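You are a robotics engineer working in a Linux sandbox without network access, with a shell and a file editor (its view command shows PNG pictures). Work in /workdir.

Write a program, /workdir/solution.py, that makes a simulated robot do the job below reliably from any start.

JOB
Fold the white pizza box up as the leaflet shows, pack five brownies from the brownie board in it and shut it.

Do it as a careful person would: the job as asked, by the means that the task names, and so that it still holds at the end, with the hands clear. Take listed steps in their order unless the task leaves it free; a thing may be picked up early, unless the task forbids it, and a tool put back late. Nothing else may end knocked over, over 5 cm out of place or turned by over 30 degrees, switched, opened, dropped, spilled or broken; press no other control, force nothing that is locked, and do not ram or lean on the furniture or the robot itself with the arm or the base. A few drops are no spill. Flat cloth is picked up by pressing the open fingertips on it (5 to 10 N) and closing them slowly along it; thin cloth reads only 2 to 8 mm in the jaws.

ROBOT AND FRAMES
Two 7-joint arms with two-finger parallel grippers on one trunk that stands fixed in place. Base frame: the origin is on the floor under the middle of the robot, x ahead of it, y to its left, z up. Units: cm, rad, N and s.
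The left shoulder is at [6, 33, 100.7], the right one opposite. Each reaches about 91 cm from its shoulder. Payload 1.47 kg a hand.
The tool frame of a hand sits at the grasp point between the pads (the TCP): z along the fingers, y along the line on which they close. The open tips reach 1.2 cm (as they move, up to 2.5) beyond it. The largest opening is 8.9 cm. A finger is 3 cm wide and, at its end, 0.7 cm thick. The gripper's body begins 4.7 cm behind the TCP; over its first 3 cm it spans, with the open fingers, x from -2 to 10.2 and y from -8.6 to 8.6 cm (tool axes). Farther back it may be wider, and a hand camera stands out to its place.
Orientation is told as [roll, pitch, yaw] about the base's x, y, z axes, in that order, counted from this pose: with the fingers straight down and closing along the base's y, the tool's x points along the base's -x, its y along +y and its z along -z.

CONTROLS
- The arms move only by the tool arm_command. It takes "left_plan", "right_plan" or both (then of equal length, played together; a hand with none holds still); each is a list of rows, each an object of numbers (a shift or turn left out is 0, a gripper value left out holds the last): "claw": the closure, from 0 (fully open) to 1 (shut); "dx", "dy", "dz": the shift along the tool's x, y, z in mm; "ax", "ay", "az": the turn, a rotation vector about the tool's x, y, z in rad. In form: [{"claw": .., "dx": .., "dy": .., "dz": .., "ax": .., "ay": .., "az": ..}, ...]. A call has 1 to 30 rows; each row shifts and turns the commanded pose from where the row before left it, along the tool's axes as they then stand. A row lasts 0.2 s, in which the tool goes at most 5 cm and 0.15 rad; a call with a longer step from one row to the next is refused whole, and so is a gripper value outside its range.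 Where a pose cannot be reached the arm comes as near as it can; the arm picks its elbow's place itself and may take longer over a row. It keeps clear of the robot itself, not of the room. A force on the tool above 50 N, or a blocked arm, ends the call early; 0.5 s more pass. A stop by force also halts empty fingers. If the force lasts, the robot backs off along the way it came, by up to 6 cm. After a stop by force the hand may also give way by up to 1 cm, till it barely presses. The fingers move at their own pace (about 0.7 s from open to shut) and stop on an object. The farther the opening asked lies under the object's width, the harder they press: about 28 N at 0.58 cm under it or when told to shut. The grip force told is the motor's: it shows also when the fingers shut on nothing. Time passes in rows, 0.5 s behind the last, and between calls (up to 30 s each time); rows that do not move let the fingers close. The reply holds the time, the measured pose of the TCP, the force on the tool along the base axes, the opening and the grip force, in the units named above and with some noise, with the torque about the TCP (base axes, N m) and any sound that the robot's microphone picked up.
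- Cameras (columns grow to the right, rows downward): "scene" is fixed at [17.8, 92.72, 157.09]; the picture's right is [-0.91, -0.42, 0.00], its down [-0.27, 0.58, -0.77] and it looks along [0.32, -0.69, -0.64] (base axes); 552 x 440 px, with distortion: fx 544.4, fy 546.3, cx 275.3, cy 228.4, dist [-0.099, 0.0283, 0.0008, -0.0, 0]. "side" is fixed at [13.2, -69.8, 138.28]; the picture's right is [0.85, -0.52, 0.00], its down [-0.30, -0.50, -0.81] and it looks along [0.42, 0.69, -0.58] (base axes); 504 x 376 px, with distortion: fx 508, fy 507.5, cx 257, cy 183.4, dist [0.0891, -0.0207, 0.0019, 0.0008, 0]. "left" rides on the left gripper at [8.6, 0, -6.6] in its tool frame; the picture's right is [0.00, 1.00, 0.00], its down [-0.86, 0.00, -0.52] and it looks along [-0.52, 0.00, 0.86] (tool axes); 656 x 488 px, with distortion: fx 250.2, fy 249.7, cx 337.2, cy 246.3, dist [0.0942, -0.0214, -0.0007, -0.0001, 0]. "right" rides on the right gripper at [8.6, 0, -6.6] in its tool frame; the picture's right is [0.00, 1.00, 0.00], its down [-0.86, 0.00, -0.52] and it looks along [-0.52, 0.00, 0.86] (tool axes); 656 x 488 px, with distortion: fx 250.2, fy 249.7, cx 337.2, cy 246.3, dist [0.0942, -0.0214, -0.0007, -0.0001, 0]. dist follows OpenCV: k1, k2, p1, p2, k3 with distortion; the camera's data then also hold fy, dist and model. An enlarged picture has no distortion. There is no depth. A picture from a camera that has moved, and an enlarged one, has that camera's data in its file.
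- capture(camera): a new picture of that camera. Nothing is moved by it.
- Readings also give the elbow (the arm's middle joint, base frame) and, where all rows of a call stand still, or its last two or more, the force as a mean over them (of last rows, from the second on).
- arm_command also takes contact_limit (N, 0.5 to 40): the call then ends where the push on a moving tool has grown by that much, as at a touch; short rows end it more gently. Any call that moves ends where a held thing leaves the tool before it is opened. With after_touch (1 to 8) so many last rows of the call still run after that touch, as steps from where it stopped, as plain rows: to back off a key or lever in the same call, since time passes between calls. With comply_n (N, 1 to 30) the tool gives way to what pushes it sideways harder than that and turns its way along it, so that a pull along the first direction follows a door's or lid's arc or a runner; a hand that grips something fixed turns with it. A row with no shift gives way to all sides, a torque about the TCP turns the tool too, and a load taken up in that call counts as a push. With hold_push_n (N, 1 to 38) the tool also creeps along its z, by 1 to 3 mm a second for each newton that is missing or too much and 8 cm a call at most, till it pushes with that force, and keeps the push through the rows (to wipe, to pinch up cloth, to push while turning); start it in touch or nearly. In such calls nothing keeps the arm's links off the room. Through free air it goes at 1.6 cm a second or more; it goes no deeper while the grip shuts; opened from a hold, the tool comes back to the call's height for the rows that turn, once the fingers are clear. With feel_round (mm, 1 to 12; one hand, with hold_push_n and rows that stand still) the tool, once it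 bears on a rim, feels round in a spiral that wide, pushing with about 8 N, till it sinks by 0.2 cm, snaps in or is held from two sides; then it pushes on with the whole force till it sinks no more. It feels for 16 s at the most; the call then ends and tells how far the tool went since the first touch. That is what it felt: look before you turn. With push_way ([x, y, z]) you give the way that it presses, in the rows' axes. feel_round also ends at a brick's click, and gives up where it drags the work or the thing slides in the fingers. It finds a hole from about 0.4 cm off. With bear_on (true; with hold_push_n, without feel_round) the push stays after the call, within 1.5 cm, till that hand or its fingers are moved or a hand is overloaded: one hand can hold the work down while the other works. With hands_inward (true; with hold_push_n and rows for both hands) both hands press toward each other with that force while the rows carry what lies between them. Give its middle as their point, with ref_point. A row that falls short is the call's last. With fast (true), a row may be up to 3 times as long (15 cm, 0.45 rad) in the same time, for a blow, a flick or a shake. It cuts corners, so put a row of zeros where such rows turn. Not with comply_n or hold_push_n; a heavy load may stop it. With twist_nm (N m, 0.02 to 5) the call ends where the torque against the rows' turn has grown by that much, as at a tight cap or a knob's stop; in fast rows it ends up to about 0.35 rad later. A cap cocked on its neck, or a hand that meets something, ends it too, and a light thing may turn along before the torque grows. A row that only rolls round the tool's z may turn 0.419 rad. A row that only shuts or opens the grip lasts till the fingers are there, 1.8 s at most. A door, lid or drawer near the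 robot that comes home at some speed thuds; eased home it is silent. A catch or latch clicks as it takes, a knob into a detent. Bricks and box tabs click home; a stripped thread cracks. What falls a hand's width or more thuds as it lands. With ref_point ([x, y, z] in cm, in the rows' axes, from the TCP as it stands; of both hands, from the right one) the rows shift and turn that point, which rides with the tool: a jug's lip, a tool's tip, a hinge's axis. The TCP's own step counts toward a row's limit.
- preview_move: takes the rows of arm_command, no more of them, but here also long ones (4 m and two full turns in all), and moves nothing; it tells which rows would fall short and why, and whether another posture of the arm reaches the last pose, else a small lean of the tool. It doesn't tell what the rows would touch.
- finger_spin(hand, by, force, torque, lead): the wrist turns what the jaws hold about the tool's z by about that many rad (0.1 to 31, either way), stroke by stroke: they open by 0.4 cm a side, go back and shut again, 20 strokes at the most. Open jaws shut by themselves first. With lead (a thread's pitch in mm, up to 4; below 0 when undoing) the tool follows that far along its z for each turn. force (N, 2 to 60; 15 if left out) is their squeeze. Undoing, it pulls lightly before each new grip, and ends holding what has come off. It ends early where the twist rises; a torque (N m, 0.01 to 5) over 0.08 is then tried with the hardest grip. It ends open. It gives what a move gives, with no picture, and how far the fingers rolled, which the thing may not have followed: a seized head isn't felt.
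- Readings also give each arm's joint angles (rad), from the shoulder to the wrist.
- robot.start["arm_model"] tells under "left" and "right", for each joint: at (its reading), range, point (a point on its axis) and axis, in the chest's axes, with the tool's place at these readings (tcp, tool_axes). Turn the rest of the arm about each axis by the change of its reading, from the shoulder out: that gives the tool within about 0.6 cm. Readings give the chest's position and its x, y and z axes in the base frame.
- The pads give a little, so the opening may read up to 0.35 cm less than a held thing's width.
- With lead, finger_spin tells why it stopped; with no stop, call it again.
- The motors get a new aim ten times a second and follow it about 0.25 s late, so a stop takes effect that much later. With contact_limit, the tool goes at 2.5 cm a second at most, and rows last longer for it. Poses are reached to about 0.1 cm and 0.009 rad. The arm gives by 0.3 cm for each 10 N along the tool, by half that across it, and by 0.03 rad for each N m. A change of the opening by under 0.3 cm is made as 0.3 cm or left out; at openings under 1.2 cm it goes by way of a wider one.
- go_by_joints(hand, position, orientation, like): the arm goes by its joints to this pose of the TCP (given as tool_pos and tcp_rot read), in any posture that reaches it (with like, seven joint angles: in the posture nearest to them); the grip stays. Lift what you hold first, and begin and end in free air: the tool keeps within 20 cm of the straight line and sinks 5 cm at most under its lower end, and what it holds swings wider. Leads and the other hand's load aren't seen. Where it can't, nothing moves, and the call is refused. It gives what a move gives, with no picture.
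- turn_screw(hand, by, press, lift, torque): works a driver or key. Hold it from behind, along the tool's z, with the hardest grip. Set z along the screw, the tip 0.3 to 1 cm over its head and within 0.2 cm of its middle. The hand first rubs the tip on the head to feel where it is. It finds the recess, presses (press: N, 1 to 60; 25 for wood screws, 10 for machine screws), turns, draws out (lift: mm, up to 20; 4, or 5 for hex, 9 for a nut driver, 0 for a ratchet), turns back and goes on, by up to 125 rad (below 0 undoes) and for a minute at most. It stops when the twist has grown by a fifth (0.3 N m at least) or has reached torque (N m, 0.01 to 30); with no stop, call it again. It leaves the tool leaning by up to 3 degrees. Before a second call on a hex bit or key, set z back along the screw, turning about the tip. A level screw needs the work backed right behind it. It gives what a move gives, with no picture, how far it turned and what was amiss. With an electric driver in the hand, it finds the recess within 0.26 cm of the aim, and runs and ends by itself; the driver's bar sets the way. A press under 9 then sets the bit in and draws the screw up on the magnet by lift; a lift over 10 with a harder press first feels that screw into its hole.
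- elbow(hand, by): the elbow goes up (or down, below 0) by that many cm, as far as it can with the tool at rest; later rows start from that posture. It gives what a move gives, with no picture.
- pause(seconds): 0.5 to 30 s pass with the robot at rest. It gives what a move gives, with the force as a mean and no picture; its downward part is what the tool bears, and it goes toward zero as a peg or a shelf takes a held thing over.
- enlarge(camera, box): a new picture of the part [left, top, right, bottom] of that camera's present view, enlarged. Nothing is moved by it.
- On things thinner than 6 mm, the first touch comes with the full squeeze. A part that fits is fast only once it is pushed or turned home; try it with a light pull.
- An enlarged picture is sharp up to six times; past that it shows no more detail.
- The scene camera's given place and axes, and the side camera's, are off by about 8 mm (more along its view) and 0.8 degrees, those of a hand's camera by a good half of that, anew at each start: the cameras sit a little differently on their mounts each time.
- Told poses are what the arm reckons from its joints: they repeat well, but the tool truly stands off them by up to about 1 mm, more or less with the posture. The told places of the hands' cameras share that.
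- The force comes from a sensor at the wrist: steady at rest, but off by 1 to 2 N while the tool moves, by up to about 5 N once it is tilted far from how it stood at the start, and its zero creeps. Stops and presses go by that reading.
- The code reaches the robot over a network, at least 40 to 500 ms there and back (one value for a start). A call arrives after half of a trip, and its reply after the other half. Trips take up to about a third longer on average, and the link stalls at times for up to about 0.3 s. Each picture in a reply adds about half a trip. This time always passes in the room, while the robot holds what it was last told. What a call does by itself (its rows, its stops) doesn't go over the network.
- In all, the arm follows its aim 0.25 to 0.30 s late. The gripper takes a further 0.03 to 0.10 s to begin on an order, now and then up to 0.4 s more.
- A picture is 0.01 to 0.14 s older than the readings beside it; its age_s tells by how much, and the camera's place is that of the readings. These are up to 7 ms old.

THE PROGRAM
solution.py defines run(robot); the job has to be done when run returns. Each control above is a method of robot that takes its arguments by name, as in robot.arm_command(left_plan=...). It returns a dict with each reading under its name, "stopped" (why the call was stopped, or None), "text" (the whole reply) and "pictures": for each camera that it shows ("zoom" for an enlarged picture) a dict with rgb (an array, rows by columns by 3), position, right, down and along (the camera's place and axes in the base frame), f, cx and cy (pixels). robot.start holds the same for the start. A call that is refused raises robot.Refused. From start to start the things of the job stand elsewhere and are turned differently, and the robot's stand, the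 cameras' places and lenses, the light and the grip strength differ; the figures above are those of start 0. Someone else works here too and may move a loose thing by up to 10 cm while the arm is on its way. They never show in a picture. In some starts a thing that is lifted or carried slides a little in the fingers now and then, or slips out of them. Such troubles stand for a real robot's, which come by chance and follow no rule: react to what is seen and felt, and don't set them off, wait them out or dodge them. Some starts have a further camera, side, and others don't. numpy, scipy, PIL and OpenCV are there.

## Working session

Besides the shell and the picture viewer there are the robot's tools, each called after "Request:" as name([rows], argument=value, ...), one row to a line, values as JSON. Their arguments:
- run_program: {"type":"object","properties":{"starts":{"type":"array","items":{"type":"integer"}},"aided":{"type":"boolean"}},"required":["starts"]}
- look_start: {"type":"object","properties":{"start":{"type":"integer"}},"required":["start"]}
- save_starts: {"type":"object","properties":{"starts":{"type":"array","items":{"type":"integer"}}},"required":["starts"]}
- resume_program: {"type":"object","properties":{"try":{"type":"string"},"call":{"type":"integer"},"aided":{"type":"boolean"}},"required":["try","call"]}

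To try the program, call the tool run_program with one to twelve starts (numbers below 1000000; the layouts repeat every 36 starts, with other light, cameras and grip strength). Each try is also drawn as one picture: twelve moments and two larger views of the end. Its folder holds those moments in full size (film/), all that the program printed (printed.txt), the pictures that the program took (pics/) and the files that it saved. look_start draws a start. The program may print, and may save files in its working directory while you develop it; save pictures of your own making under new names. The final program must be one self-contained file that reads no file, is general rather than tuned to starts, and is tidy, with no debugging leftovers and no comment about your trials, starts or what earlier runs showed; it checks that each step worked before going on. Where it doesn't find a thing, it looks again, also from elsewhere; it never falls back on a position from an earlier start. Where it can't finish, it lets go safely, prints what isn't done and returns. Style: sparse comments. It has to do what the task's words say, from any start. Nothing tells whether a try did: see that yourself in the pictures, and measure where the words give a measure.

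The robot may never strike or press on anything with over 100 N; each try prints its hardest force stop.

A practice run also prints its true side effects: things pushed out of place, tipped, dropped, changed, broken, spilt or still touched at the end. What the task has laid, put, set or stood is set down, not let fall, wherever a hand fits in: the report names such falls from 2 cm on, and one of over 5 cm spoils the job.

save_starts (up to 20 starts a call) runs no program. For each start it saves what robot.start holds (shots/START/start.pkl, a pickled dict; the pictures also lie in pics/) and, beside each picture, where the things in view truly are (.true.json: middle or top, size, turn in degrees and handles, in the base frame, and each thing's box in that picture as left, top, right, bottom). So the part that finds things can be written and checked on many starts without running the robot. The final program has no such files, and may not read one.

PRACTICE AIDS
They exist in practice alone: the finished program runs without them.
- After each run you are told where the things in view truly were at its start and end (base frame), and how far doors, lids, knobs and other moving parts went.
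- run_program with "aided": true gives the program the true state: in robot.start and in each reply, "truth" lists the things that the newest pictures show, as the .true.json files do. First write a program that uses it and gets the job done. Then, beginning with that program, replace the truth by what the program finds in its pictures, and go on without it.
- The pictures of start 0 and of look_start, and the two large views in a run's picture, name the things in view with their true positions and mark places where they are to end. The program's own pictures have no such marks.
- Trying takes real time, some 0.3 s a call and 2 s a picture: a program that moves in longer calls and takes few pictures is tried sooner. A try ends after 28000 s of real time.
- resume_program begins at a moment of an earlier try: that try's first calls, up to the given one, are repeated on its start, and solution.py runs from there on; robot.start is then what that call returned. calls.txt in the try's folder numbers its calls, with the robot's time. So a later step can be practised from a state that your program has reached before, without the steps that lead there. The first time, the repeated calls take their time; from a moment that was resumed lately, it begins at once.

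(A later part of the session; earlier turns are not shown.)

Request:
run_program(starts=[4,12,2,13], aided=true)

```text
start 4: the program ran to its end; ended at 281 s after 137 calls; force stops 0; side effects: none; picture: runs/072_start4/film.png
truly, at the start (base frame, cm): white pizza box middle [49.7, 8.9, 74.2], turned -5.0 degrees; brownie middle [58.6, -36.3, 75.9], turned 85.0 degrees; white pizza box inside top [49.7, 9.0, 74.3], turned -5.0 degrees; brownie middle [50.1, -35.8, 75.9], turned 83.0 degrees; brownie middle [59.0, -28.9, 75.9], turned 92.0 degrees; brownie middle [41.8, -31.6, 75.9], turned 87.0 degrees; brownie middle [50.5, -28.4, 75.9], turned 89.0 degrees; white pizza box front wall middle [48.5, -3.3, 74.2], turned to 0.0 degrees (shut 90.0, open 0.0); white pizza box wall top middle [48.3, -6.2, 74.2], turned to 0.0 degrees (shut 90.0, open 0.0); white pizza box left side middle [38.0, 9.9, 74.2], turned to -0.0 degrees (shut 90.0, open 0.0); white pizza box left front ear middle [36.9, -2.3, 74.2], turned to 0.0 degrees (shut 90.0, open 0.0); white pizza box inner wall middle [48.0, -9.0, 74.1], turned to 0.0 degrees (shut 90.0, open 0.0); white pizza box right side middle [61.3, 7.8, 74.2], turned to -0.0 degrees (shut 90.0, open 0.0); white pizza box right front ear middle [60.2, -4.4, 74.2], turned to 0.0 degrees (shut 90.0, open 0.0); white pizza box back wall middle [50.8, 21.0, 74.2], turned to -0.1 degrees (shut 90.0, open 0.0); white pizza box left back ear middle [39.1, 22.1, 74.2], turned to -0.0 degrees (shut 90.0, open 0.0)
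truly, at the end (base frame, cm): white pizza box middle [51.6, 9.8, 74.2], turned 0.0 degrees; brownie middle [58.6, -36.3, 75.9], turned 85.0 degrees; white pizza box inside top [51.6, 10.0, 74.3], turned 0.0 degrees; brownie middle [50.1, -35.8, 75.9], turned 83.0 degrees; brownie middle [59.0, -28.9, 75.9], turned 92.0 degrees; brownie middle [41.8, -31.6, 75.9], turned 87.0 degrees; brownie middle [50.5, -28.4, 75.9], turned 89.0 degrees; white pizza box wall top middle [51.6, 0.5, 79.3], turned to 81.9 degrees (shut 90.0, open 0.0); white pizza box front wall middle [51.6, 0.1, 76.7], turned to 89.5 degrees (shut 90.0, open 0.0); white pizza box inner wall middle [51.6, 0.8, 76.8], turned to 97.2 degrees (shut 90.0, open 0.0); white pizza box right front ear middle [57.8, 0.4, 76.7], turned to 89.6 degrees (shut 90.0, open 0.0); white pizza box right back ear middle [60.8, 21.9, 76.7], turned to -0.8 degrees (shut 90.0, open 0.0); white pizza box left front ear middle [45.3, 0.5, 76.8], turned to 89.6 degrees (shut 90.0, open 0.0); white pizza box back wall middle [51.6, 22.0, 74.1], turned to -0.0 degrees (shut 90.0, open 0.0); white pizza box lid middle [51.7, 33.7, 74.1], turned to 0.0 degrees (shut 90.0, open 0.0); white pizza box left back ear middle [42.4, 22.0, 76.7], turned to -0.4 degrees (shut 90.0, open 0.0)
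truly, parts that move: white pizza box front wall turns from 90 (shut) to 0 (open) degrees: 0 at the start, 0 to 90.6 on the way, 89.5 at the end; white pizza box wall top turns from 90 (shut) to 0 (open) degrees: 0 at the start, 0 to 96.3 on the way, 81.9 at the end; white pizza box left side turns from 90 (shut) to 0 (open) degrees: -0 at the start, -0 to 141 on the way, 88.8 at the end; white pizza box left front ear turns from 90 (shut) to 0 (open) degrees: 0 at the start, -13.4 to 149.4 on the way, 89.6 at the end; white pizza box inner wall turns from 90 (shut) to 0 (open) degrees: 0 at the start, -0.1 to 108.6 on the way, 97.2 at the end; white pizza box right side turns from 90 (shut) to 0 (open) degrees: -0 at the start, -0 to 137.6 on the way, 89.6 at the end; white pizza box right front ear turns from 90 (shut) to 0 (open) degrees: 0 at the start, -6.3 to 147.6 on the way, 89.6 at the end; white pizza box back wall turns from 90 (shut) to 0 (open) degrees: -0.1 at the start, -0.6 to 0.1 on the way, -0 at the end

start 12: the program ran to its end; ended at 287 s after 160 calls; force stops 0; side effects: none; picture: runs/072_start12/film.png
truly, at the start (base frame, cm): white pizza box middle [54.1, -1.5, 74.2], turned 1.0 degrees; brownie middle [54.0, -29.5, 76.0], turned -101.0 degrees; white pizza box inside top [54.1, -1.3, 74.3], turned 1.0 degrees; brownie middle [55.8, -22.4, 76.2], turned -108.0 degrees; brownie middle [45.8, -27.5, 76.1], turned -99.0 degrees; brownie middle [47.6, -20.4, 76.2], turned -106.0 degrees; brownie middle [63.2, -28.0, 76.1], turned -104.0 degrees; brownie board middle [54.9, -25.9, 74.7], turned -104.0 degrees; white pizza box left back ear middle [42.1, 10.4, 74.1], turned to 0.0 degrees (shut 90.0, open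 0.0); white pizza box back wall middle [53.8, 10.7, 74.2], turned to 0.0 degrees (shut 90.0, open 0.0); white pizza box left side middle [42.4, -1.8, 74.2], turned to 0.0 degrees (shut 90.0, open 0.0); white pizza box inner wall middle [54.6, -19.4, 74.2], turned to -0.0 degrees (shut 90.0, open 0.0); white pizza box left lid wing middle [42.8, 22.5, 74.1], turned to 0.0 degrees (shut 90.0, open 0.0); white pizza box lid middle [53.5, 22.4, 74.2], turned to 0.0 degrees (shut 90.0, open 0.0); white pizza box wall top middle [54.5, -16.6, 74.2], turned to -0.0 degrees (shut 90.0, open 0.0); white pizza box left front ear middle [42.7, -14.0, 74.2], turned to -0.0 degrees (shut 90.0, open 0.0)
truly, at the end (base frame, cm): white pizza box middle [50.3, 10.0, 74.2], turned 2.0 degrees; brownie middle [53.9, -29.4, 75.9], turned -101.0 degrees; white pizza box inside top [50.3, 10.2, 74.3], turned 2.0 degrees; brownie middle [55.7, -22.3, 75.9], turned -108.0 degrees; brownie middle [45.7, -27.4, 75.9], turned -99.0 degrees; brownie middle [47.5, -20.4, 75.9], turned -106.0 degrees; brownie middle [63.1, -27.9, 75.9], turned -104.0 degrees; white pizza box wall top middle [50.6, 0.7, 79.3], turned to 83.3 degrees (shut 90.0, open 0.0); white pizza box front wall middle [50.6, 0.3, 76.7], turned to 89.5 degrees (shut 90.0, open 0.0); white pizza box inner wall middle [50.6, 1.0, 76.8], turned to 95.8 degrees (shut 90.0, open 0.0); white pizza box right front ear middle [56.8, 0.8, 76.7], turned to 89.6 degrees (shut 90.0, open 0.0); white pizza box right back ear middle [59.2, 22.4, 76.7], turned to -0.7 degrees (shut 90.0, open 0.0); white pizza box left front ear middle [44.3, 0.5, 76.8], turned to 89.6 degrees (shut 90.0, open 0.0); white pizza box back wall middle [50.0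, 22.2, 74.1], turned to -0.0 degrees (shut 90.0, open 0.0); white pizza box lid middle [49.7, 33.9, 74.1], turned to -0.0 degrees (shut 90.0, open 0.0); white pizza box left back ear middle [40.8, 21.9, 76.7], turned to -0.6 degrees (shut 90.0, open 0.0)
truly, parts that move: white pizza box left back ear turns from 90 (shut) to 0 (open) degrees: 0 at the start, -11.7 to 0.1 on the way, -0.6 at the end; white pizza box back wall turns from 90 (shut) to 0 (open) degrees: 0 at the start, -0.4 to 0 on the way, -0 at the end; white pizza box left side turns from 90 (shut) to 0 (open) degrees: 0 at the start, 0 to 140.2 on the way, 88.9 at the end; white pizza box inner wall turns from 90 (shut) to 0 (open) degrees: -0 at the start, -0.1 to 108.7 on the way, 95.8 at the end; white pizza box left lid wing turns from 90 (shut) to 0 (open) degrees: 0 at the start, 0 to 0.1 on the way, 0.1 at the end; white pizza box lid turns from 90 (shut) to 0 (open) degrees: 0 at the start, 0 to 0.2 on the way, -0 at the end; white pizza box wall top turns from 90 (shut) to 0 (open) degrees: -0 at the start, -0 to 97.3 on the way, 83.3 at the end; white pizza box left front ear turns from 90 (shut) to 0 (open) degrees: -0 at the start, -11.7 to 147.7 on the way, 89.6 at the end

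start 2: the program ran to its end; ended at 265 s after 145 calls; force stops 0; side effects: none; picture: runs/072_start2/film.png
truly, at the start (base frame, cm): white pizza box middle [59.1, -8.1, 74.2], turned -6.0 degrees; brownie middle [77.0, -35.7, 76.1], turned 65.0 degrees; white pizza box inside top [59.2, -7.9, 74.3], turned -6.0 degrees; brownie middle [69.7, -31.4, 76.1], turned 62.0 degrees; brownie middle [65.9, -37.7, 76.1], turned 56.0 degrees; brownie middle [60.5, -30.3, 76.2], turned 59.0 degrees; brownie middle [73.2, -42.1, 76.0], turned 57.0 degrees; white pizza box left back ear middle [48.7, 5.1, 74.2], turned to -0.0 degrees (shut 90.0, open 0.0); white pizza box left side middle [47.5, -7.0, 74.2], turned to -0.0 degrees (shut 90.0, open 0.0); white pizza box back wall middle [60.3, 4.1, 74.2], turned to 0.0 degrees (shut 90.0, open 0.0); white pizza box left lid wing middle [50.8, 17.1, 74.2], turned to -0.0 degrees (shut 90.0, open 0.0); white pizza box lid middle [61.5, 15.7, 74.2], turned to 0.0 degrees (shut 90.0, open 0.0); white pizza box left front ear middle [46.3, -19.2, 74.2], turned to -0.0 degrees (shut 90.0, open 0.0); white pizza box right back ear middle [72.0, 2.9, 74.2], turned to 0.0 degrees (shut 90.0, open 0.0); white pizza box right side middle [70.8, -9.2, 74.2], turned to 0.0 degrees (shut 90.0, open 0.0); white pizza box front wall middle [58.0, -20.3, 74.2], turned to 0.0 degrees (shut 90.0, open 0.0)
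truly, at the end (base frame, cm): white pizza box middle [54.4, 10.0, 74.2], turned -1.0 degrees; brownie middle [68.8, -37.6, 75.9], turned 44.0 degrees; white pizza box inside top [54.4, 10.1, 74.3], turned -1.0 degrees; brownie middle [69.7, -31.6, 75.9], turned 62.0 degrees; brownie middle [73.2, -42.2, 75.9], turned 57.0 degrees; brownie middle [60.5, -30.4, 75.9], turned 59.0 degrees; brownie middle [77.0, -35.8, 75.9], turned 65.0 degrees; white pizza box wall top middle [54.1, 0.6, 79.3], turned to 80.6 degrees (shut 90.0, open 0.0); white pizza box front wall middle [54.1, 0.3, 76.7], turned to 89.5 degrees (shut 90.0, open 0.0); white pizza box inner wall middle [54.1, 1.0, 76.9], turned to 98.5 degrees (shut 90.0, open 0.0); white pizza box right front ear middle [60.4, 0.5, 76.7], turned to 89.6 degrees (shut 90.0, open 0.0); white pizza box right back ear middle [63.9, 21.9, 76.7], turned to -0.8 degrees (shut 90.0, open 0.0); white pizza box left front ear middle [47.9, 0.8, 76.8], turned to 89.6 degrees (shut 90.0, open 0.0); white pizza box back wall middle [54.7, 22.2, 74.2], turned to 0.0 degrees (shut 90.0, open 0.0); white pizza box lid middle [55.0, 33.9, 74.2], turned to -0.0 degrees (shut 90.0, open 0.0); white pizza box left back ear middle [45.5, 22.4, 76.7], turned to -0.6 degrees (shut 90.0, open 0.0)
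truly, parts that move: white pizza box left back ear turns from 90 (shut) to 0 (open) degrees: -0 at the start, -11.7 to 0.1 on the way, -0.6 at the end; white pizza box left side turns from 90 (shut) to 0 (open) degrees: -0 at the start, -0 to 140.2 on the way, 88.8 at the end; white pizza box back wall turns from 90 (shut) to 0 (open) degrees: 0 at the start, -0.4 to 0 on the way, 0 at the end; white pizza box left lid wing turns from 90 (shut) to 0 (open) degrees: -0 at the start, -0 to -0 on the way, 0 at the end; white pizza box lid turns from 90 (shut) to 0 (open) degrees: 0 at the start, 0 to 0.1 on the way, -0 at the end; white pizza box left front ear turns from 90 (shut) to 0 (open) degrees: -0 at the start, -11.7 to 147 on the way, 89.6 at the end; white pizza box right back ear turns from 90 (shut) to 0 (open) degrees: 0 at the start, -6.2 to 0.1 on the way, -0.8 at the end; white pizza box right side turns from 90 (shut) to 0 (open) degrees: 0 at the start, 0 to 137.6 on the way, 89.5 at the end

start 13: the program ran to its end; ended at 279 s after 154 calls; force stops 0; side effects: none; picture: runs/072_start13/film.png
truly, at the start (base frame, cm): white pizza box middle [64.8, -1.0, 74.2], turned -3.0 degrees; brownie middle [64.7, -25.4, 76.1], turned 71.0 degrees; white pizza box inside top [64.8, -0.8, 74.3], turned -3.0 degrees; brownie middle [79.5, -34.5, 76.0], turned 69.0 degrees; brownie middle [74.0, -24.7, 76.1], turned 73.0 degrees; brownie middle [71.5, -31.7, 76.0], turned 67.0 degrees; brownie middle [82.0, -27.5, 76.1], turned 76.0 degrees; white pizza box left side middle [53.1, -0.5, 74.2], turned to -0.0 degrees (shut 90.0, open 0.0); white pizza box left back ear middle [53.6, 11.7, 74.2], turned to 0.0 degrees (shut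 90.0, open 0.0); white pizza box left front ear middle [52.5, -12.7, 74.2], turned to -0.0 degrees (shut 90.0, open 0.0); white pizza box inner wall middle [63.9, -19.0, 74.1], turned to -0.0 degrees (shut 90.0, open 0.0); white pizza box wall top middle [64.1, -16.1, 74.2], turned to -0.0 degrees (shut 90.0, open 0.0); brownie board middle [72.7, -28.2, 74.7], turned 71.0 degrees; white pizza box left lid wing middle [55.2, 23.7, 74.2], turned to 0.0 degrees (shut 90.0, open 0.0); white pizza box back wall middle [65.3, 11.2, 74.2], turned to 0.0 degrees (shut 90.0, open 0.0); white pizza box front wall middle [64.2, -13.2, 74.2], turned to 0.0 degrees (shut 90.0, open 0.0)
truly, at the end (base frame, cm): white pizza box middle [57.0, 9.5, 74.2], turned 0.0 degrees; brownie middle [64.7, -25.3, 75.9], turned 71.0 degrees; white pizza box inside top [57.0, 9.6, 74.3], turned 0.0 degrees; brownie middle [79.7, -34.5, 75.9], turned 66.0 degrees; brownie middle [73.9, -24.7, 75.9], turned 74.0 degrees; brownie middle [71.5, -31.6, 75.9], turned 67.0 degrees; brownie middle [81.9, -27.4, 75.9], turned 76.0 degrees; white pizza box wall top middle [57.1, 0.1, 79.3], turned to 80.1 degrees (shut 90.0, open 0.0); white pizza box front wall middle [57.1, -0.2, 76.7], turned to 89.5 degrees (shut 90.0, open 0.0); white pizza box inner wall middle [57.1, 0.5, 76.9], turned to 99.0 degrees (shut 90.0, open 0.0); white pizza box right front ear middle [63.4, 0.2, 76.7], turned to 89.6 degrees (shut 90.0, open 0.0); white pizza box right back ear middle [66.1, 21.7, 76.7], turned to -0.8 degrees (shut 90.0, open 0.0); white pizza box left front ear middle [50.8, 0.1, 76.8], turned to 89.6 degrees (shut 90.0, open 0.0); white pizza box back wall middle [56.9, 21.7, 74.1], turned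 to -0.0 degrees (shut 90.0, open 0.0); white pizza box lid middle [56.8, 33.4, 74.1], turned to 0.0 degrees (shut 90.0, open 0.0); white pizza box left back ear middle [47.7, 21.6, 76.7], turned to -0.5 degrees (shut 90.0, open 0.0)
truly, parts that move: white pizza box left side turns from 90 (shut) to 0 (open) degrees: -0 at the start, -0 to 141.8 on the way, 88.8 at the end; white pizza box left back ear turns from 90 (shut) to 0 (open) degrees: 0 at the start, -14.9 to 0.1 on the way, -0.5 at the end; white pizza box left front ear turns from 90 (shut) to 0 (open) degrees: -0 at the start, -14.9 to 148.7 on the way, 89.6 at the end; white pizza box inner wall turns from 90 (shut) to 0 (open) degrees: -0 at the start, -0.1 to 107.6 on the way, 99 at the end; white pizza box wall top turns from 90 (shut) to 0 (open) degrees: -0 at the start, -0 to 97.4 on the way, 80.1 at the end; white pizza box left lid wing turns from 90 (shut) to 0 (open) degrees: 0 at the start, 0 to 0.1 on the way, 0.1 at the end; white pizza box back wall turns from 90 (shut) to 0 (open) degrees: 0 at the start, -0.4 to 0 on the way, -0 at the end; white pizza box front wall turns from 90 (shut) to 0 (open) degrees: 0 at the start, 0 to 90.5 on the way, 89.5 at the end
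```

```bash
cd /workdir; ./T 072 2 1 200; ./T 072 4 2 120 | sed -n 5,16p;  ./T 072 4 6 120 | sed -n 5,20p
```

```text
== 1 lay it out call 15 robot 30s real 45s
  COVERED 0.415
[16] 33 r(8.21 -19.10 20.02) F(0 0 0) w0.00  
  BROWNIES 4 of 5 0.2s 0.0 -0.1 -0.2 -1.7 | 0.1 0.0 -0.1 -0.7 | 0.1 -0.1 -0.3 0.5 | 0.1 -0.1 -0.2 -0.6
[18] 35 r(-2.79 -20.19 20.06) F(0 0 0) w0.00   Er[14,-33,129,-0.2,0.1,0.4]
  BROWNIES 5 of 5 0.8s 0.0 -0.1 -0.2 -1.7 | 0.1 0.0 -0.1 -0.7 | 0.1 -0.1 -0.3 0.5 | 0.1 -0.1 -0.2 -0.6 | 0.0 -0.1 -0.3 1.1
[20] 39 r(10.82 -26.92 1.11) F(0 0 0) w8.88   Er[29,-39,119,-0.3,0.7,0.3]
[21] 41 r(10.86 -26.95 -0.00) F(-1 0 1) w8.88  stopped in row 6 (right hand): the force on the tool changed by as much as was asked; the 
[22] 42 r(10.84 -26.92 -0.05) F(-1 0 5) w8.92 g1.1  
[23] 44 bear_on give 0.68 l(2.96 16.96 16.45) F(-0 -0 0) w0.00 r(10.77 -26.82 -0.12) F(0 1 8) w8.96
[24] 46 l(-0.05 7.98 1.11) F(-0 -0 0) w0.00 |r F(0 2 8)   El[29,24,118,0.3,0.8,0.3]
   BOX MOVED [59.1, -8.1, 74.2] -6.0 -> [53.3, 8.4, 74.1] -10.0
[25] 49 l(-8.98 27.91 0.22) F(4 -10 29) w0.00 |r F(0 0 7)   El[22,32,126,-0.0,0.4,0.3]
[26] 50 ease_off l(-0.65 10.56 0.20) F(2 -10 30) w0.00 r(15.67 -45.83 4.08) F(0 -0 -0) w8.88
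[27] 52 l(-0.65 10.58 9.94) F(0 1 -0) w0.00 r(15.73 -45.85 10.03) F(-0 -0 0) w8.88   El[16,32,129,-0.1,0.2,0.3]
[28] 54 l(3.04 17.03 16.86) F(0 0 0) w0.00 r(2.88 -15.08 16.92) F(-0 -0 -0) w0.00   Er[21,-28,126,0.2,0.4,0.4]
  LOOK True 252/267 0.9s at [53.15  8.48 74.  ] -9.9 true ([53.2, 8.6, 74.2], -10.0) 
  COVERED 0.0
[31] 58 l(-1.84 31.00 1.01) F(0 0 0) w0.00 r(-2.13 -9.14 0.96) F(-0 -0 0) w0.00   El[22,37,125,-0.3,0.4,0.2]
   BOX MOVED [53.2, 8.6, 74.2] -10.0 -> [53.5, 10.1, 74.2] -1.0
[32] 60 l(-7.81 31.72 0.25) F(6 -2 14) w0.00 r(-0.38 -7.56 0.23) F(-6 -3 17) w0.00   Er[26,-25,121,0.3,0.6,0.4]
[33] 61 l(-2.63 31.07 9.92) F(0 -0 -0) w0.00 r(-2.01 -8.78 10.04) F(0 0 0) w0.00   El[14,35,129,-0.3,0.1,0.1]
[34] 63 l(2.89 16.98 16.97) F(0 0 -0) w0.00 r(3.00 -14.93 17.02) F(0 0 0) w0.00   Er[22,-28,126,0.2,0.4,0.4]
  LOOK True 242/257 0.3s at [53.44 10.02 74.  ] -1.1 true ([53.5, 10.1, 74.2], -1.0) 
[25] 52 bear_on give 3.18 l(-13.01 7.98 12.96) F(-0 0 0) w0.00 r(4.99 -0.97 0.39) F(6 -2 31) w0.00
[26] 55 l(-16.69 -0.09 0.64) F(-0 0 0) w0.00 |r F(6 -2 31)   El[12,29,130,0.5,0.1,0.2]
[27] 56 l(-16.58 0.04 -0.09) F(-3 1 6) w0.00 |r F(6 -1 31)  
[28] 58 l(-15.72 0.08 -0.11) F(-5 0 5) w0.00 |r F(6 -1 31)  
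[29] 59 l(-15.53 0.09 -0.07) F(-17 1 0) w0.00 |r F(8 -1 30)  
[30] 61 l(-15.50 0.08 0.20) F(-19 2 -1) w0.00 |r F(8 -1 30) ns=3 
[31] 62 l(-15.36 0.15 0.84) F(-21 1 -1) w0.00 |r F(8 -0 30) ns=10 
[32] 64 l(-15.20 0.12 1.47) F(-19 2 -0) w0.00 |r F(8 -1 30) ns=18 
[33] 65 l(-14.85 0.12 2.31) F(-21 2 5) w0.00 |r F(9 -0 29) ns=28 
[34] 66 l(-16.51 0.07 0.21) F(-0 0 -0) w0.00 |r F(9 -1 30) ns=9 
[35] 70 l(-7.25 0.00 2.80) F(-7 -1 8) w0.00 |r F(9 -1 29) nbe=-8 nfe=-8 ns=140 
[37] 77 l(-16.32 0.07 8.03) F(0 0 0) w0.00 |r F(8 -1 30) nbe=-0 nfe=-0 ns=82  El[6,32,130,0.4,-0.2,0.2]
[89] 191 bear_on give 2.26 l(0.04 -12.62 0.22) F(1 8 32) w0.00 r(-0.13 -22.78 12.17) F(-0 -0 0) w0.00
[90] 193 r(-0.14 -22.57 0.85) F(0 -0 0) w0.00 |l F(1 8 32)   Er[19,-24,126,0.7,0.4,-0.3]
[91] 195 r(0.00 -22.80 -0.04) F(-2 -0 6) w0.00 |l F(1 8 32)  
[92] 196 r(-0.03 -21.93 -0.04) F(-1 -4 4) w0.00 |l F(1 8 32)  
[93] 197 r(-0.03 -21.93 -0.04) F(0 -21 3) w0.00 |l F(1 8 32)  
[94] 199 r(-0.00 -21.90 0.34) F(2 -19 0) w0.00 |l F(0 8 32) iw=2 wt=2 
[95] 200 r(0.00 -21.76 1.07) F(1 -20 2) w0.00 |l F(0 9 32) iw=6 wt=6 
[96] 202 r(0.01 -21.60 1.72) F(1 -19 4) w0.00 |l F(1 9 32) iw=10 wt=10 
[97] 203 r(-0.01 -21.31 2.43) F(2 -20 6) w0.00 |l F(0 9 32) iw=14 wt=14 
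[98] 206 r(-0.02 -20.61 3.52) F(-1 -9 4) w0.00 |l F(0 8 32) iw=28 
[99] 208 r(0.02 -22.79 8.94) F(0 0 0) w0.00 |l F(0 8 32) iw=9 wt=1 
[100] 210 ease_off l(1.26 -12.40 3.23) F(-0 0 0) w0.00 r(0.06 -22.80 8.91) F(-0 0 0) w0.00
[101] 211 l(1.26 -12.45 9.98) F(1 0 0) w0.00  
[102] 214 l(-2.84 15.95 17.01) F(-0 -0 1) w0.00 r(0.06 -17.98 16.91) F(0 -0 0) w0.00   El[8,29,130,-0.8,-0.2,0.9] Er[14,
[103] 216 straighten left[ 0.2 -0.1 -0.   2.2 -0.   1.  -2.6] l(-2.79 15.91 17.05) F(-0 -0 1) w0.00 r(0.07 -18.01 16.90)
  LOOK True 192/199 0.6s at [50.93  9.97 74.  ] -0.2 true ([50.9, 9.9, 74.2], 0.0) ffe=85 fs=80 iw=11 nfe=85 ns=81
```

```bash
cd /workdir && for s in 31 14 20; do echo "### $s"; ./T 070 $s 14 170 | grep -B9 -A6 PRINT; done
```

```text
### 31
[310] 573 r(4.76 -38.17 19.90) F(0 0 0) w0.00   Er[14,-32,129,0.1,0.1,-0.0]
  BROWNIES 3 of 5 0.4s 0.2 -0.1 0.1 0.1 | 0.2 -0.1 0.1 -0.1 | 0.2 -0.1 0.1 -0.8
[312] 576 r(5.30 -40.70 7.12) F(-0 -0 0) w6.01  
  COVERED 0.917
  BROWNIES 2 of 5 0.1s 0.0 -0.0 0.1 -1.7 | 0.1 -0.0 0.1 0.0
[314] 578 r(5.10 -40.82 3.53) F(-0 -0 0) w6.01  
[315] 579 r(5.08 -40.80 1.30) F(0 0 0) w6.01  
[316] 581 r(5.08 -40.81 1.30) F(0 0 -0) w3.59  
[317] 582 r(5.13 -40.76 2.45) F(0 0 -0) w3.59  
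PRINT pack a brownie: the brownie is not in the fingers
[318] 583 l(2.78 16.74 17.39) F(0 0 0) w0.00 r(5.05 -40.83 2.44) F(0 0 -0) w5.08  
[319] 585 l(2.65 16.67 18.02) F(-0 0 0) w0.00 r(4.95 -40.87 13.89) F(-0 0 -1) w5.08  
[320] 588 r(1.11 -2.28 19.96) F(-0 0 -0) w0.00   Er[24,-20,120,0.6,0.7,0.2]
  LOOK True 134/165 0.2s at [49.96 10.42 74.06] -4.3 true ([49.9, 10.3, 74.1], -4.0) bw=18 fbe=86 ffe=90 fs=90 fW=92 flap=53!48 fw=86 iw=90!98 lid=-2 nbe=95 nfe=90 ns=87 
  BROWNIES 2 of 5 0.2s 0.2 -0.0 0.1 -1.3 | 0.2 -0.1 0.1 -0.7
[322] 591 r(4.84 -38.36 19.94) F(0 -0 -0) w0.00   Er[14,-32,129,0.1,0.1,0.0]
### 14
  BROWNIES 0 of 5 0.0s 
[247] 497 r(12.62 -37.55 19.97) F(-1 -1 0) w0.00   Er[15,-29,129,0.8,0.2,-0.8]
[248] 499 straighten right[ 0.1  0.1  0.   2.  -0.   0.8  0.1] l(3.09 17.05 16.85) F(-0 -0 -1) w0.00 r(12.56 -37.50 19.92) F(-1 -1 -0) w0.00
  BROWNIES 5 of 5 0.2s 0.1 0.0 -0.0 1.4 | 0.0 0.1 -0.0 1.2 | 0.1 0.1 -0.0 -2.1 | 0.1 -0.0 -0.0 2.9 | 0.2 0.2 -0.0 -1.2
[250] 502 r(22.17 -46.50 7.32) F(-0 -0 -0) w6.00   Er[30,-34,118,-0.0,0.8,-0.1]
  COVERED 1.0
  BROWNIES 2 of 5 0.1s 0.2 -0.1 -0.0 -0.6 | 0.1 -0.1 -0.0 2.6
[252] 504 r(22.49 -46.75 3.77) F(-0 0 0) w6.00  
[253] 506 r(22.52 -46.80 2.35) F(-0 0 0) w6.00  stopped in row 5 (right hand): the force on the tool changed by as much as was asked; the 
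PRINT pack a brownie: something is in the way of the fingers
[254] 508 l(3.09 17.02 16.77) F(-0 -0 -0) w0.00 r(22.52 -46.81 2.21) F(-0 0 0) w7.52  
[255] 510 l(3.12 16.96 17.13) F(-0 -0 -0) w0.00 r(22.55 -46.83 13.87) F(0 0 0) w7.52  
[256] 514 r(0.95 -2.17 19.67) F(0 1 0) w0.00   Er[24,-20,121,0.6,0.6,0.2]
  LOOK True 134/159 0.2s at [50.53  9.73 73.97] -1.0 true ([50.6, 9.7, 74.1], -1.0) bw=14!18 fbe=87 ffe=90 fs=90 fW=94 flap=48 fw=88 iw=93!98 lid=2!-1 nbe=95 nfe=90 ns=89
  BROWNIES 0 of 5 0.0s 
[258] 517 r(12.63 -37.54 19.78) F(-0 -0 0) w0.00   Er[15,-32,129,0.1,0.1,-0.0]
### 20
  BROWNIES 5 of 5 0.3s 0.1 0.1 -0.0 1.0 | 0.7 -0.8 0.7 -0.9 | 0.7 -1.0 0.7 -1.9 | 0.6 -0.8 0.7 0.3 | 0.6 -1.0 0.7 2.0
[292] 555 r(14.58 -35.45 6.99) F(0 0 0) w6.00   Er[28,-31,121,0.2,0.6,-0.2]
  COVERED 0.917
  BROWNIES 1 of 5 0.1s 0.2 0.0 -0.0 -0.6
[294] 557 r(14.71 -35.55 3.57) F(-0 -0 -1) w6.00  
[295] 558 r(14.72 -35.51 1.36) F(-0 0 0) w6.00  
[296] 560 r(14.74 -35.51 1.38) F(0 -0 0) w3.84  stopped in row 5 (right hand): the held thing left the tool; the commanded pose is now the
[297] 562 l(2.92 16.88 16.85) F(-0 -0 0) w0.00 r(14.65 -35.62 1.46) F(-0 -0 -0) w3.72 g1.6  stopped in row 4 (right hand): the held thing left the tool; the commanded pos
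[298] 562 l(2.92 16.88 16.84) F(-0 -0 0) w0.00 r(14.65 -35.62 1.46) F(-0 -0 0) w3.72 g2.8  stopped in row 3 (right hand): the held thing left the tool; the commanded pose
PRINT pack a brownie: a place could not be reached
[299] 564 l(2.82 16.85 16.73) F(-0 -1 0) w0.00 r(14.59 -35.70 1.56) F(-0 -0 -0) w5.24  
[300] 566 l(2.74 16.79 17.08) F(-0 -0 -0) w0.00 r(14.56 -35.75 14.15) F(0 -0 0) w5.24  
[301] 568 r(0.16 -2.17 20.22) F(0 0 0) w0.00   Er[20,-24,125,0.6,0.4,-0.0]
  LOOK True 88/107 0.2s at [53.12  1.34 74.  ] -0.1 true ([53.2, 1.3, 74.1], 0.0) bw=16 fbe=90 ffe=90 fs=91 fW=92 flap=47 fw=88 iw=91!97 lid=1 nbe=91 nfe=90 ns=89 nW=91 w
  BROWNIES 4 of 5 0.4s 0.1 0.0 -0.0 -0.2 | 0.2 0.0 -0.0 1.9 | 0.1 -0.1 -0.0 -2.3 | 0.3 -0.1 -0.0 -0.7
[303] 571 r(12.39 -29.44 20.10) F(-0 -0 0) w0.00   Er[16,-31,129,0.3,0.2,-0.2]
```

```bash
cd /workdir && ./T 070 31 14 140 | grep -A22 PRINT | tail -15; echo; ./T 070 14 14 140 | grep -A20 PRINT | tail -12; echo; grep -h -E "w3\.[0-9]+" runs/070_start{0,5,31,35,14}/log.txt | grep -o -E "r\(.*w3\.[5-9][0-9]* ?g?[0-9.]*" | awk '{print $(NF-1),$NF}' | tr '\n' ';' | sed 's/[-0-9]*) //g; s/w//g' | cut -c1-1500
```

```text
[324] 595 r(12.25 -39.74 6.99) F(0 0 0) w6.01   Er[21,-32,126,0.1,0.4,-0.0]
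  COVERED 0.889
  BROWNIES 1 of 5 0.1s 0.1 0.0 0.1 -0.3
[326] 596 r(12.12 -39.71 3.63) F(-0 -0 -0) w6.01  
[327] 598 r(12.12 -39.77 1.31) F(-0 -0 -0) w6.01  
[328] 600 r(12.09 -39.75 1.37) F(-0 -0 -0) w3.80  stopped in row 5 (right hand): the held thing left the tool; the commanded pose is now the
[329] 601 l(2.67 16.75 18.03) F(-0 1 0) w0.00 r(12.12 -39.75 1.36) F(0 -0 2) w3.57 g2.3  
[330] 602 r(12.10 -39.81 2.39) F(-0 -0 -1) w3.57 g1.4  
[331] 603 r(12.06 -39.80 6.71) F(0 -0 -1) w3.57 g1.4  
[332] 607 r(0.00 3.76 6.62) F(0 -0 -1) w3.57 g1.9   Er[23,-17,119,0.7,0.7,0.1]
[333] 608 r(0.03 3.77 2.83) F(-0 0 -0) w3.57 g1.6  
[334] 610 r(0.00 3.76 0.61) F(-0 -0 0) w3.57 g2.1  
[335] 611 r(0.02 3.76 0.54) F(-0 0 -0) w4.83  
[336] 612 r(-0.05 3.80 9.21) F(-0 -0 0) w4.83  
[337] 614 r(1.15 -2.14 19.76) F(0 0 -0) w0.00  

  COVERED 0.972
  BROWNIES 3 of 5 0.1s 0.2 -0.1 -0.0 -0.9 | 0.2 -0.1 -0.0 3.3 | 0.2 -0.1 -0.0 1.3
[262] 522 r(22.56 -43.78 3.69) F(0 -0 -0) w6.00  
[263] 525 r(22.58 -43.78 1.32) F(-0 0 -1) w6.00  
[264] 527 r(22.58 -43.77 1.35) F(0 -0 0) w3.69 g1.6  
[265] 528 r(22.49 -43.78 2.43) F(0 -0 -1) w3.69 g1.6  
[266] 529 r(22.50 -43.77 6.84) F(-0 -0 -0) w3.69 g1.8  
[267] 533 r(4.93 3.94 6.69) F(-0 0 -0) w3.69 g1.4   Er[25,-16,115,0.7,0.9,0.1]
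[268] 534 r(4.98 3.89 2.77) F(0 -0 -1) w3.69 g2.5  
[269] 536 r(4.96 3.84 0.59) F(-0 -0 1) w3.69 g2.1  
[270] 538 r(4.87 3.91 0.43) F(-0 -0 -0) w4.86  
[271] 539 r(4.90 3.91 9.17) F(-0 0 0) w4.86  

3.52;3.52;3.52 g3.3;3.52 g3.3;3.52 g3.0;3.52 g3.2;3.52 g3.5;3.52 g2.8;3.52 g2.4;3.52 g2.9;3.52 g3.3;3.52 g2.9;3.52 g3.3;3.52 g2.6;3.55 g2.9;3.55 g2.9;3.55 g2.5;3.55 g2.8;3.55 g2.7;3.55 g2.7;3.64 g1.9;3.64 g2.7;3.64 g1.9;3.64 g2.5;3.64 g1.8;3.64 g1.9;3.72;3.59 g1.0;3.59 g1.5;3.59 g0.6;3.59 g1.5;3.59 g1.4;3.59 g1.6;3.64 g3.9;3.59 g1.8;3.59 g2.2;3.59 g3.0;3.59 g1.4;3.59 g1.8;3.59 g2.2;3.64 g2.7;3.64 g2.0;3.64 g2.1;3.64 g2.0;3.64 g2.3;3.64 g2.4;3.64 g2.0;3.64 g2.4;3.64 g2.1;3.64 g1.9;3.64 g1.7;3.64 g1.9;3.53;3.53;3.57 g2.1;3.57 g2.5;3.57 g2.1;3.57 g2.0;3.57 g2.1;3.57 g3.1;3.67 g2.2;3.67 g1.8;3.63 g1.1;3.63 g1.8;3.63 g1.2;3.63 g1.3;3.63 g1.2;3.59;3.59;3.80;3.57 g2.3;3.57 g1.4;3.57 g1.4;3.57 g1.9;3.57 g1.6;3.57 g2.1;3.57 g2.2;3.57 g1.8;3.57 g1.7;3.57 g1.8;3.57 g2.2;3.57 g2.2;3.57 g2.1;3.57 g2.0;3.57 g2.3;3.57 g1.8;3.57 g2.1;3.57 g2.6;3.57 g2.3;3.53;3.53;3.67 g1.4;3.67 g1.5;3.67 g1.7;3.67 g1.3;3.67 g1.4;3.67 g1.7;3.67 g1.8;3.67 g1.5;3.67 g1.5;3.67 g1.6;3.67 g1.9;3.67 g2.5;3.67 g1.5;3.67 g1.7;3.67 g1.6;3.67 g1.5;3.67 g1.9;3.67 g2.0;3.64 g2.1;3.64 g1.5;3.64 g1.3;3.64 g1.8;3.64 g1.8;3.64 g1.3;3.67 g1.3;3.67 g1.7;3.67 g1.7;3.67 g1.1;3.67 g1.8;3.67 g1.7;3.50;3.50;3.69 g1.6;3.69 g1.6;3.69 g1.8;3.69 g1.4;3.69 g2.5;3.69 g2.1;3.69 g2.1;3.69 g1.4;3.69 g2.1;3.69 g1.6;3.69 g1.6;3.69 g2.0;3.69 g1.8;3.69 g1.6;3.69 g2.4;3.69 g1.9;3.69 g1.9;3.69 g1.9;3.69 g1.6;3.69 g1.9;3.69 g1.7;3.69 g1.8;3.69 g2.0;3.69 g1.8;3.69 g1.4;3.69 g2.6;3.69 g1.3;3.69 g1.9;3.69 g1.9;3.69 g2.3;
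```

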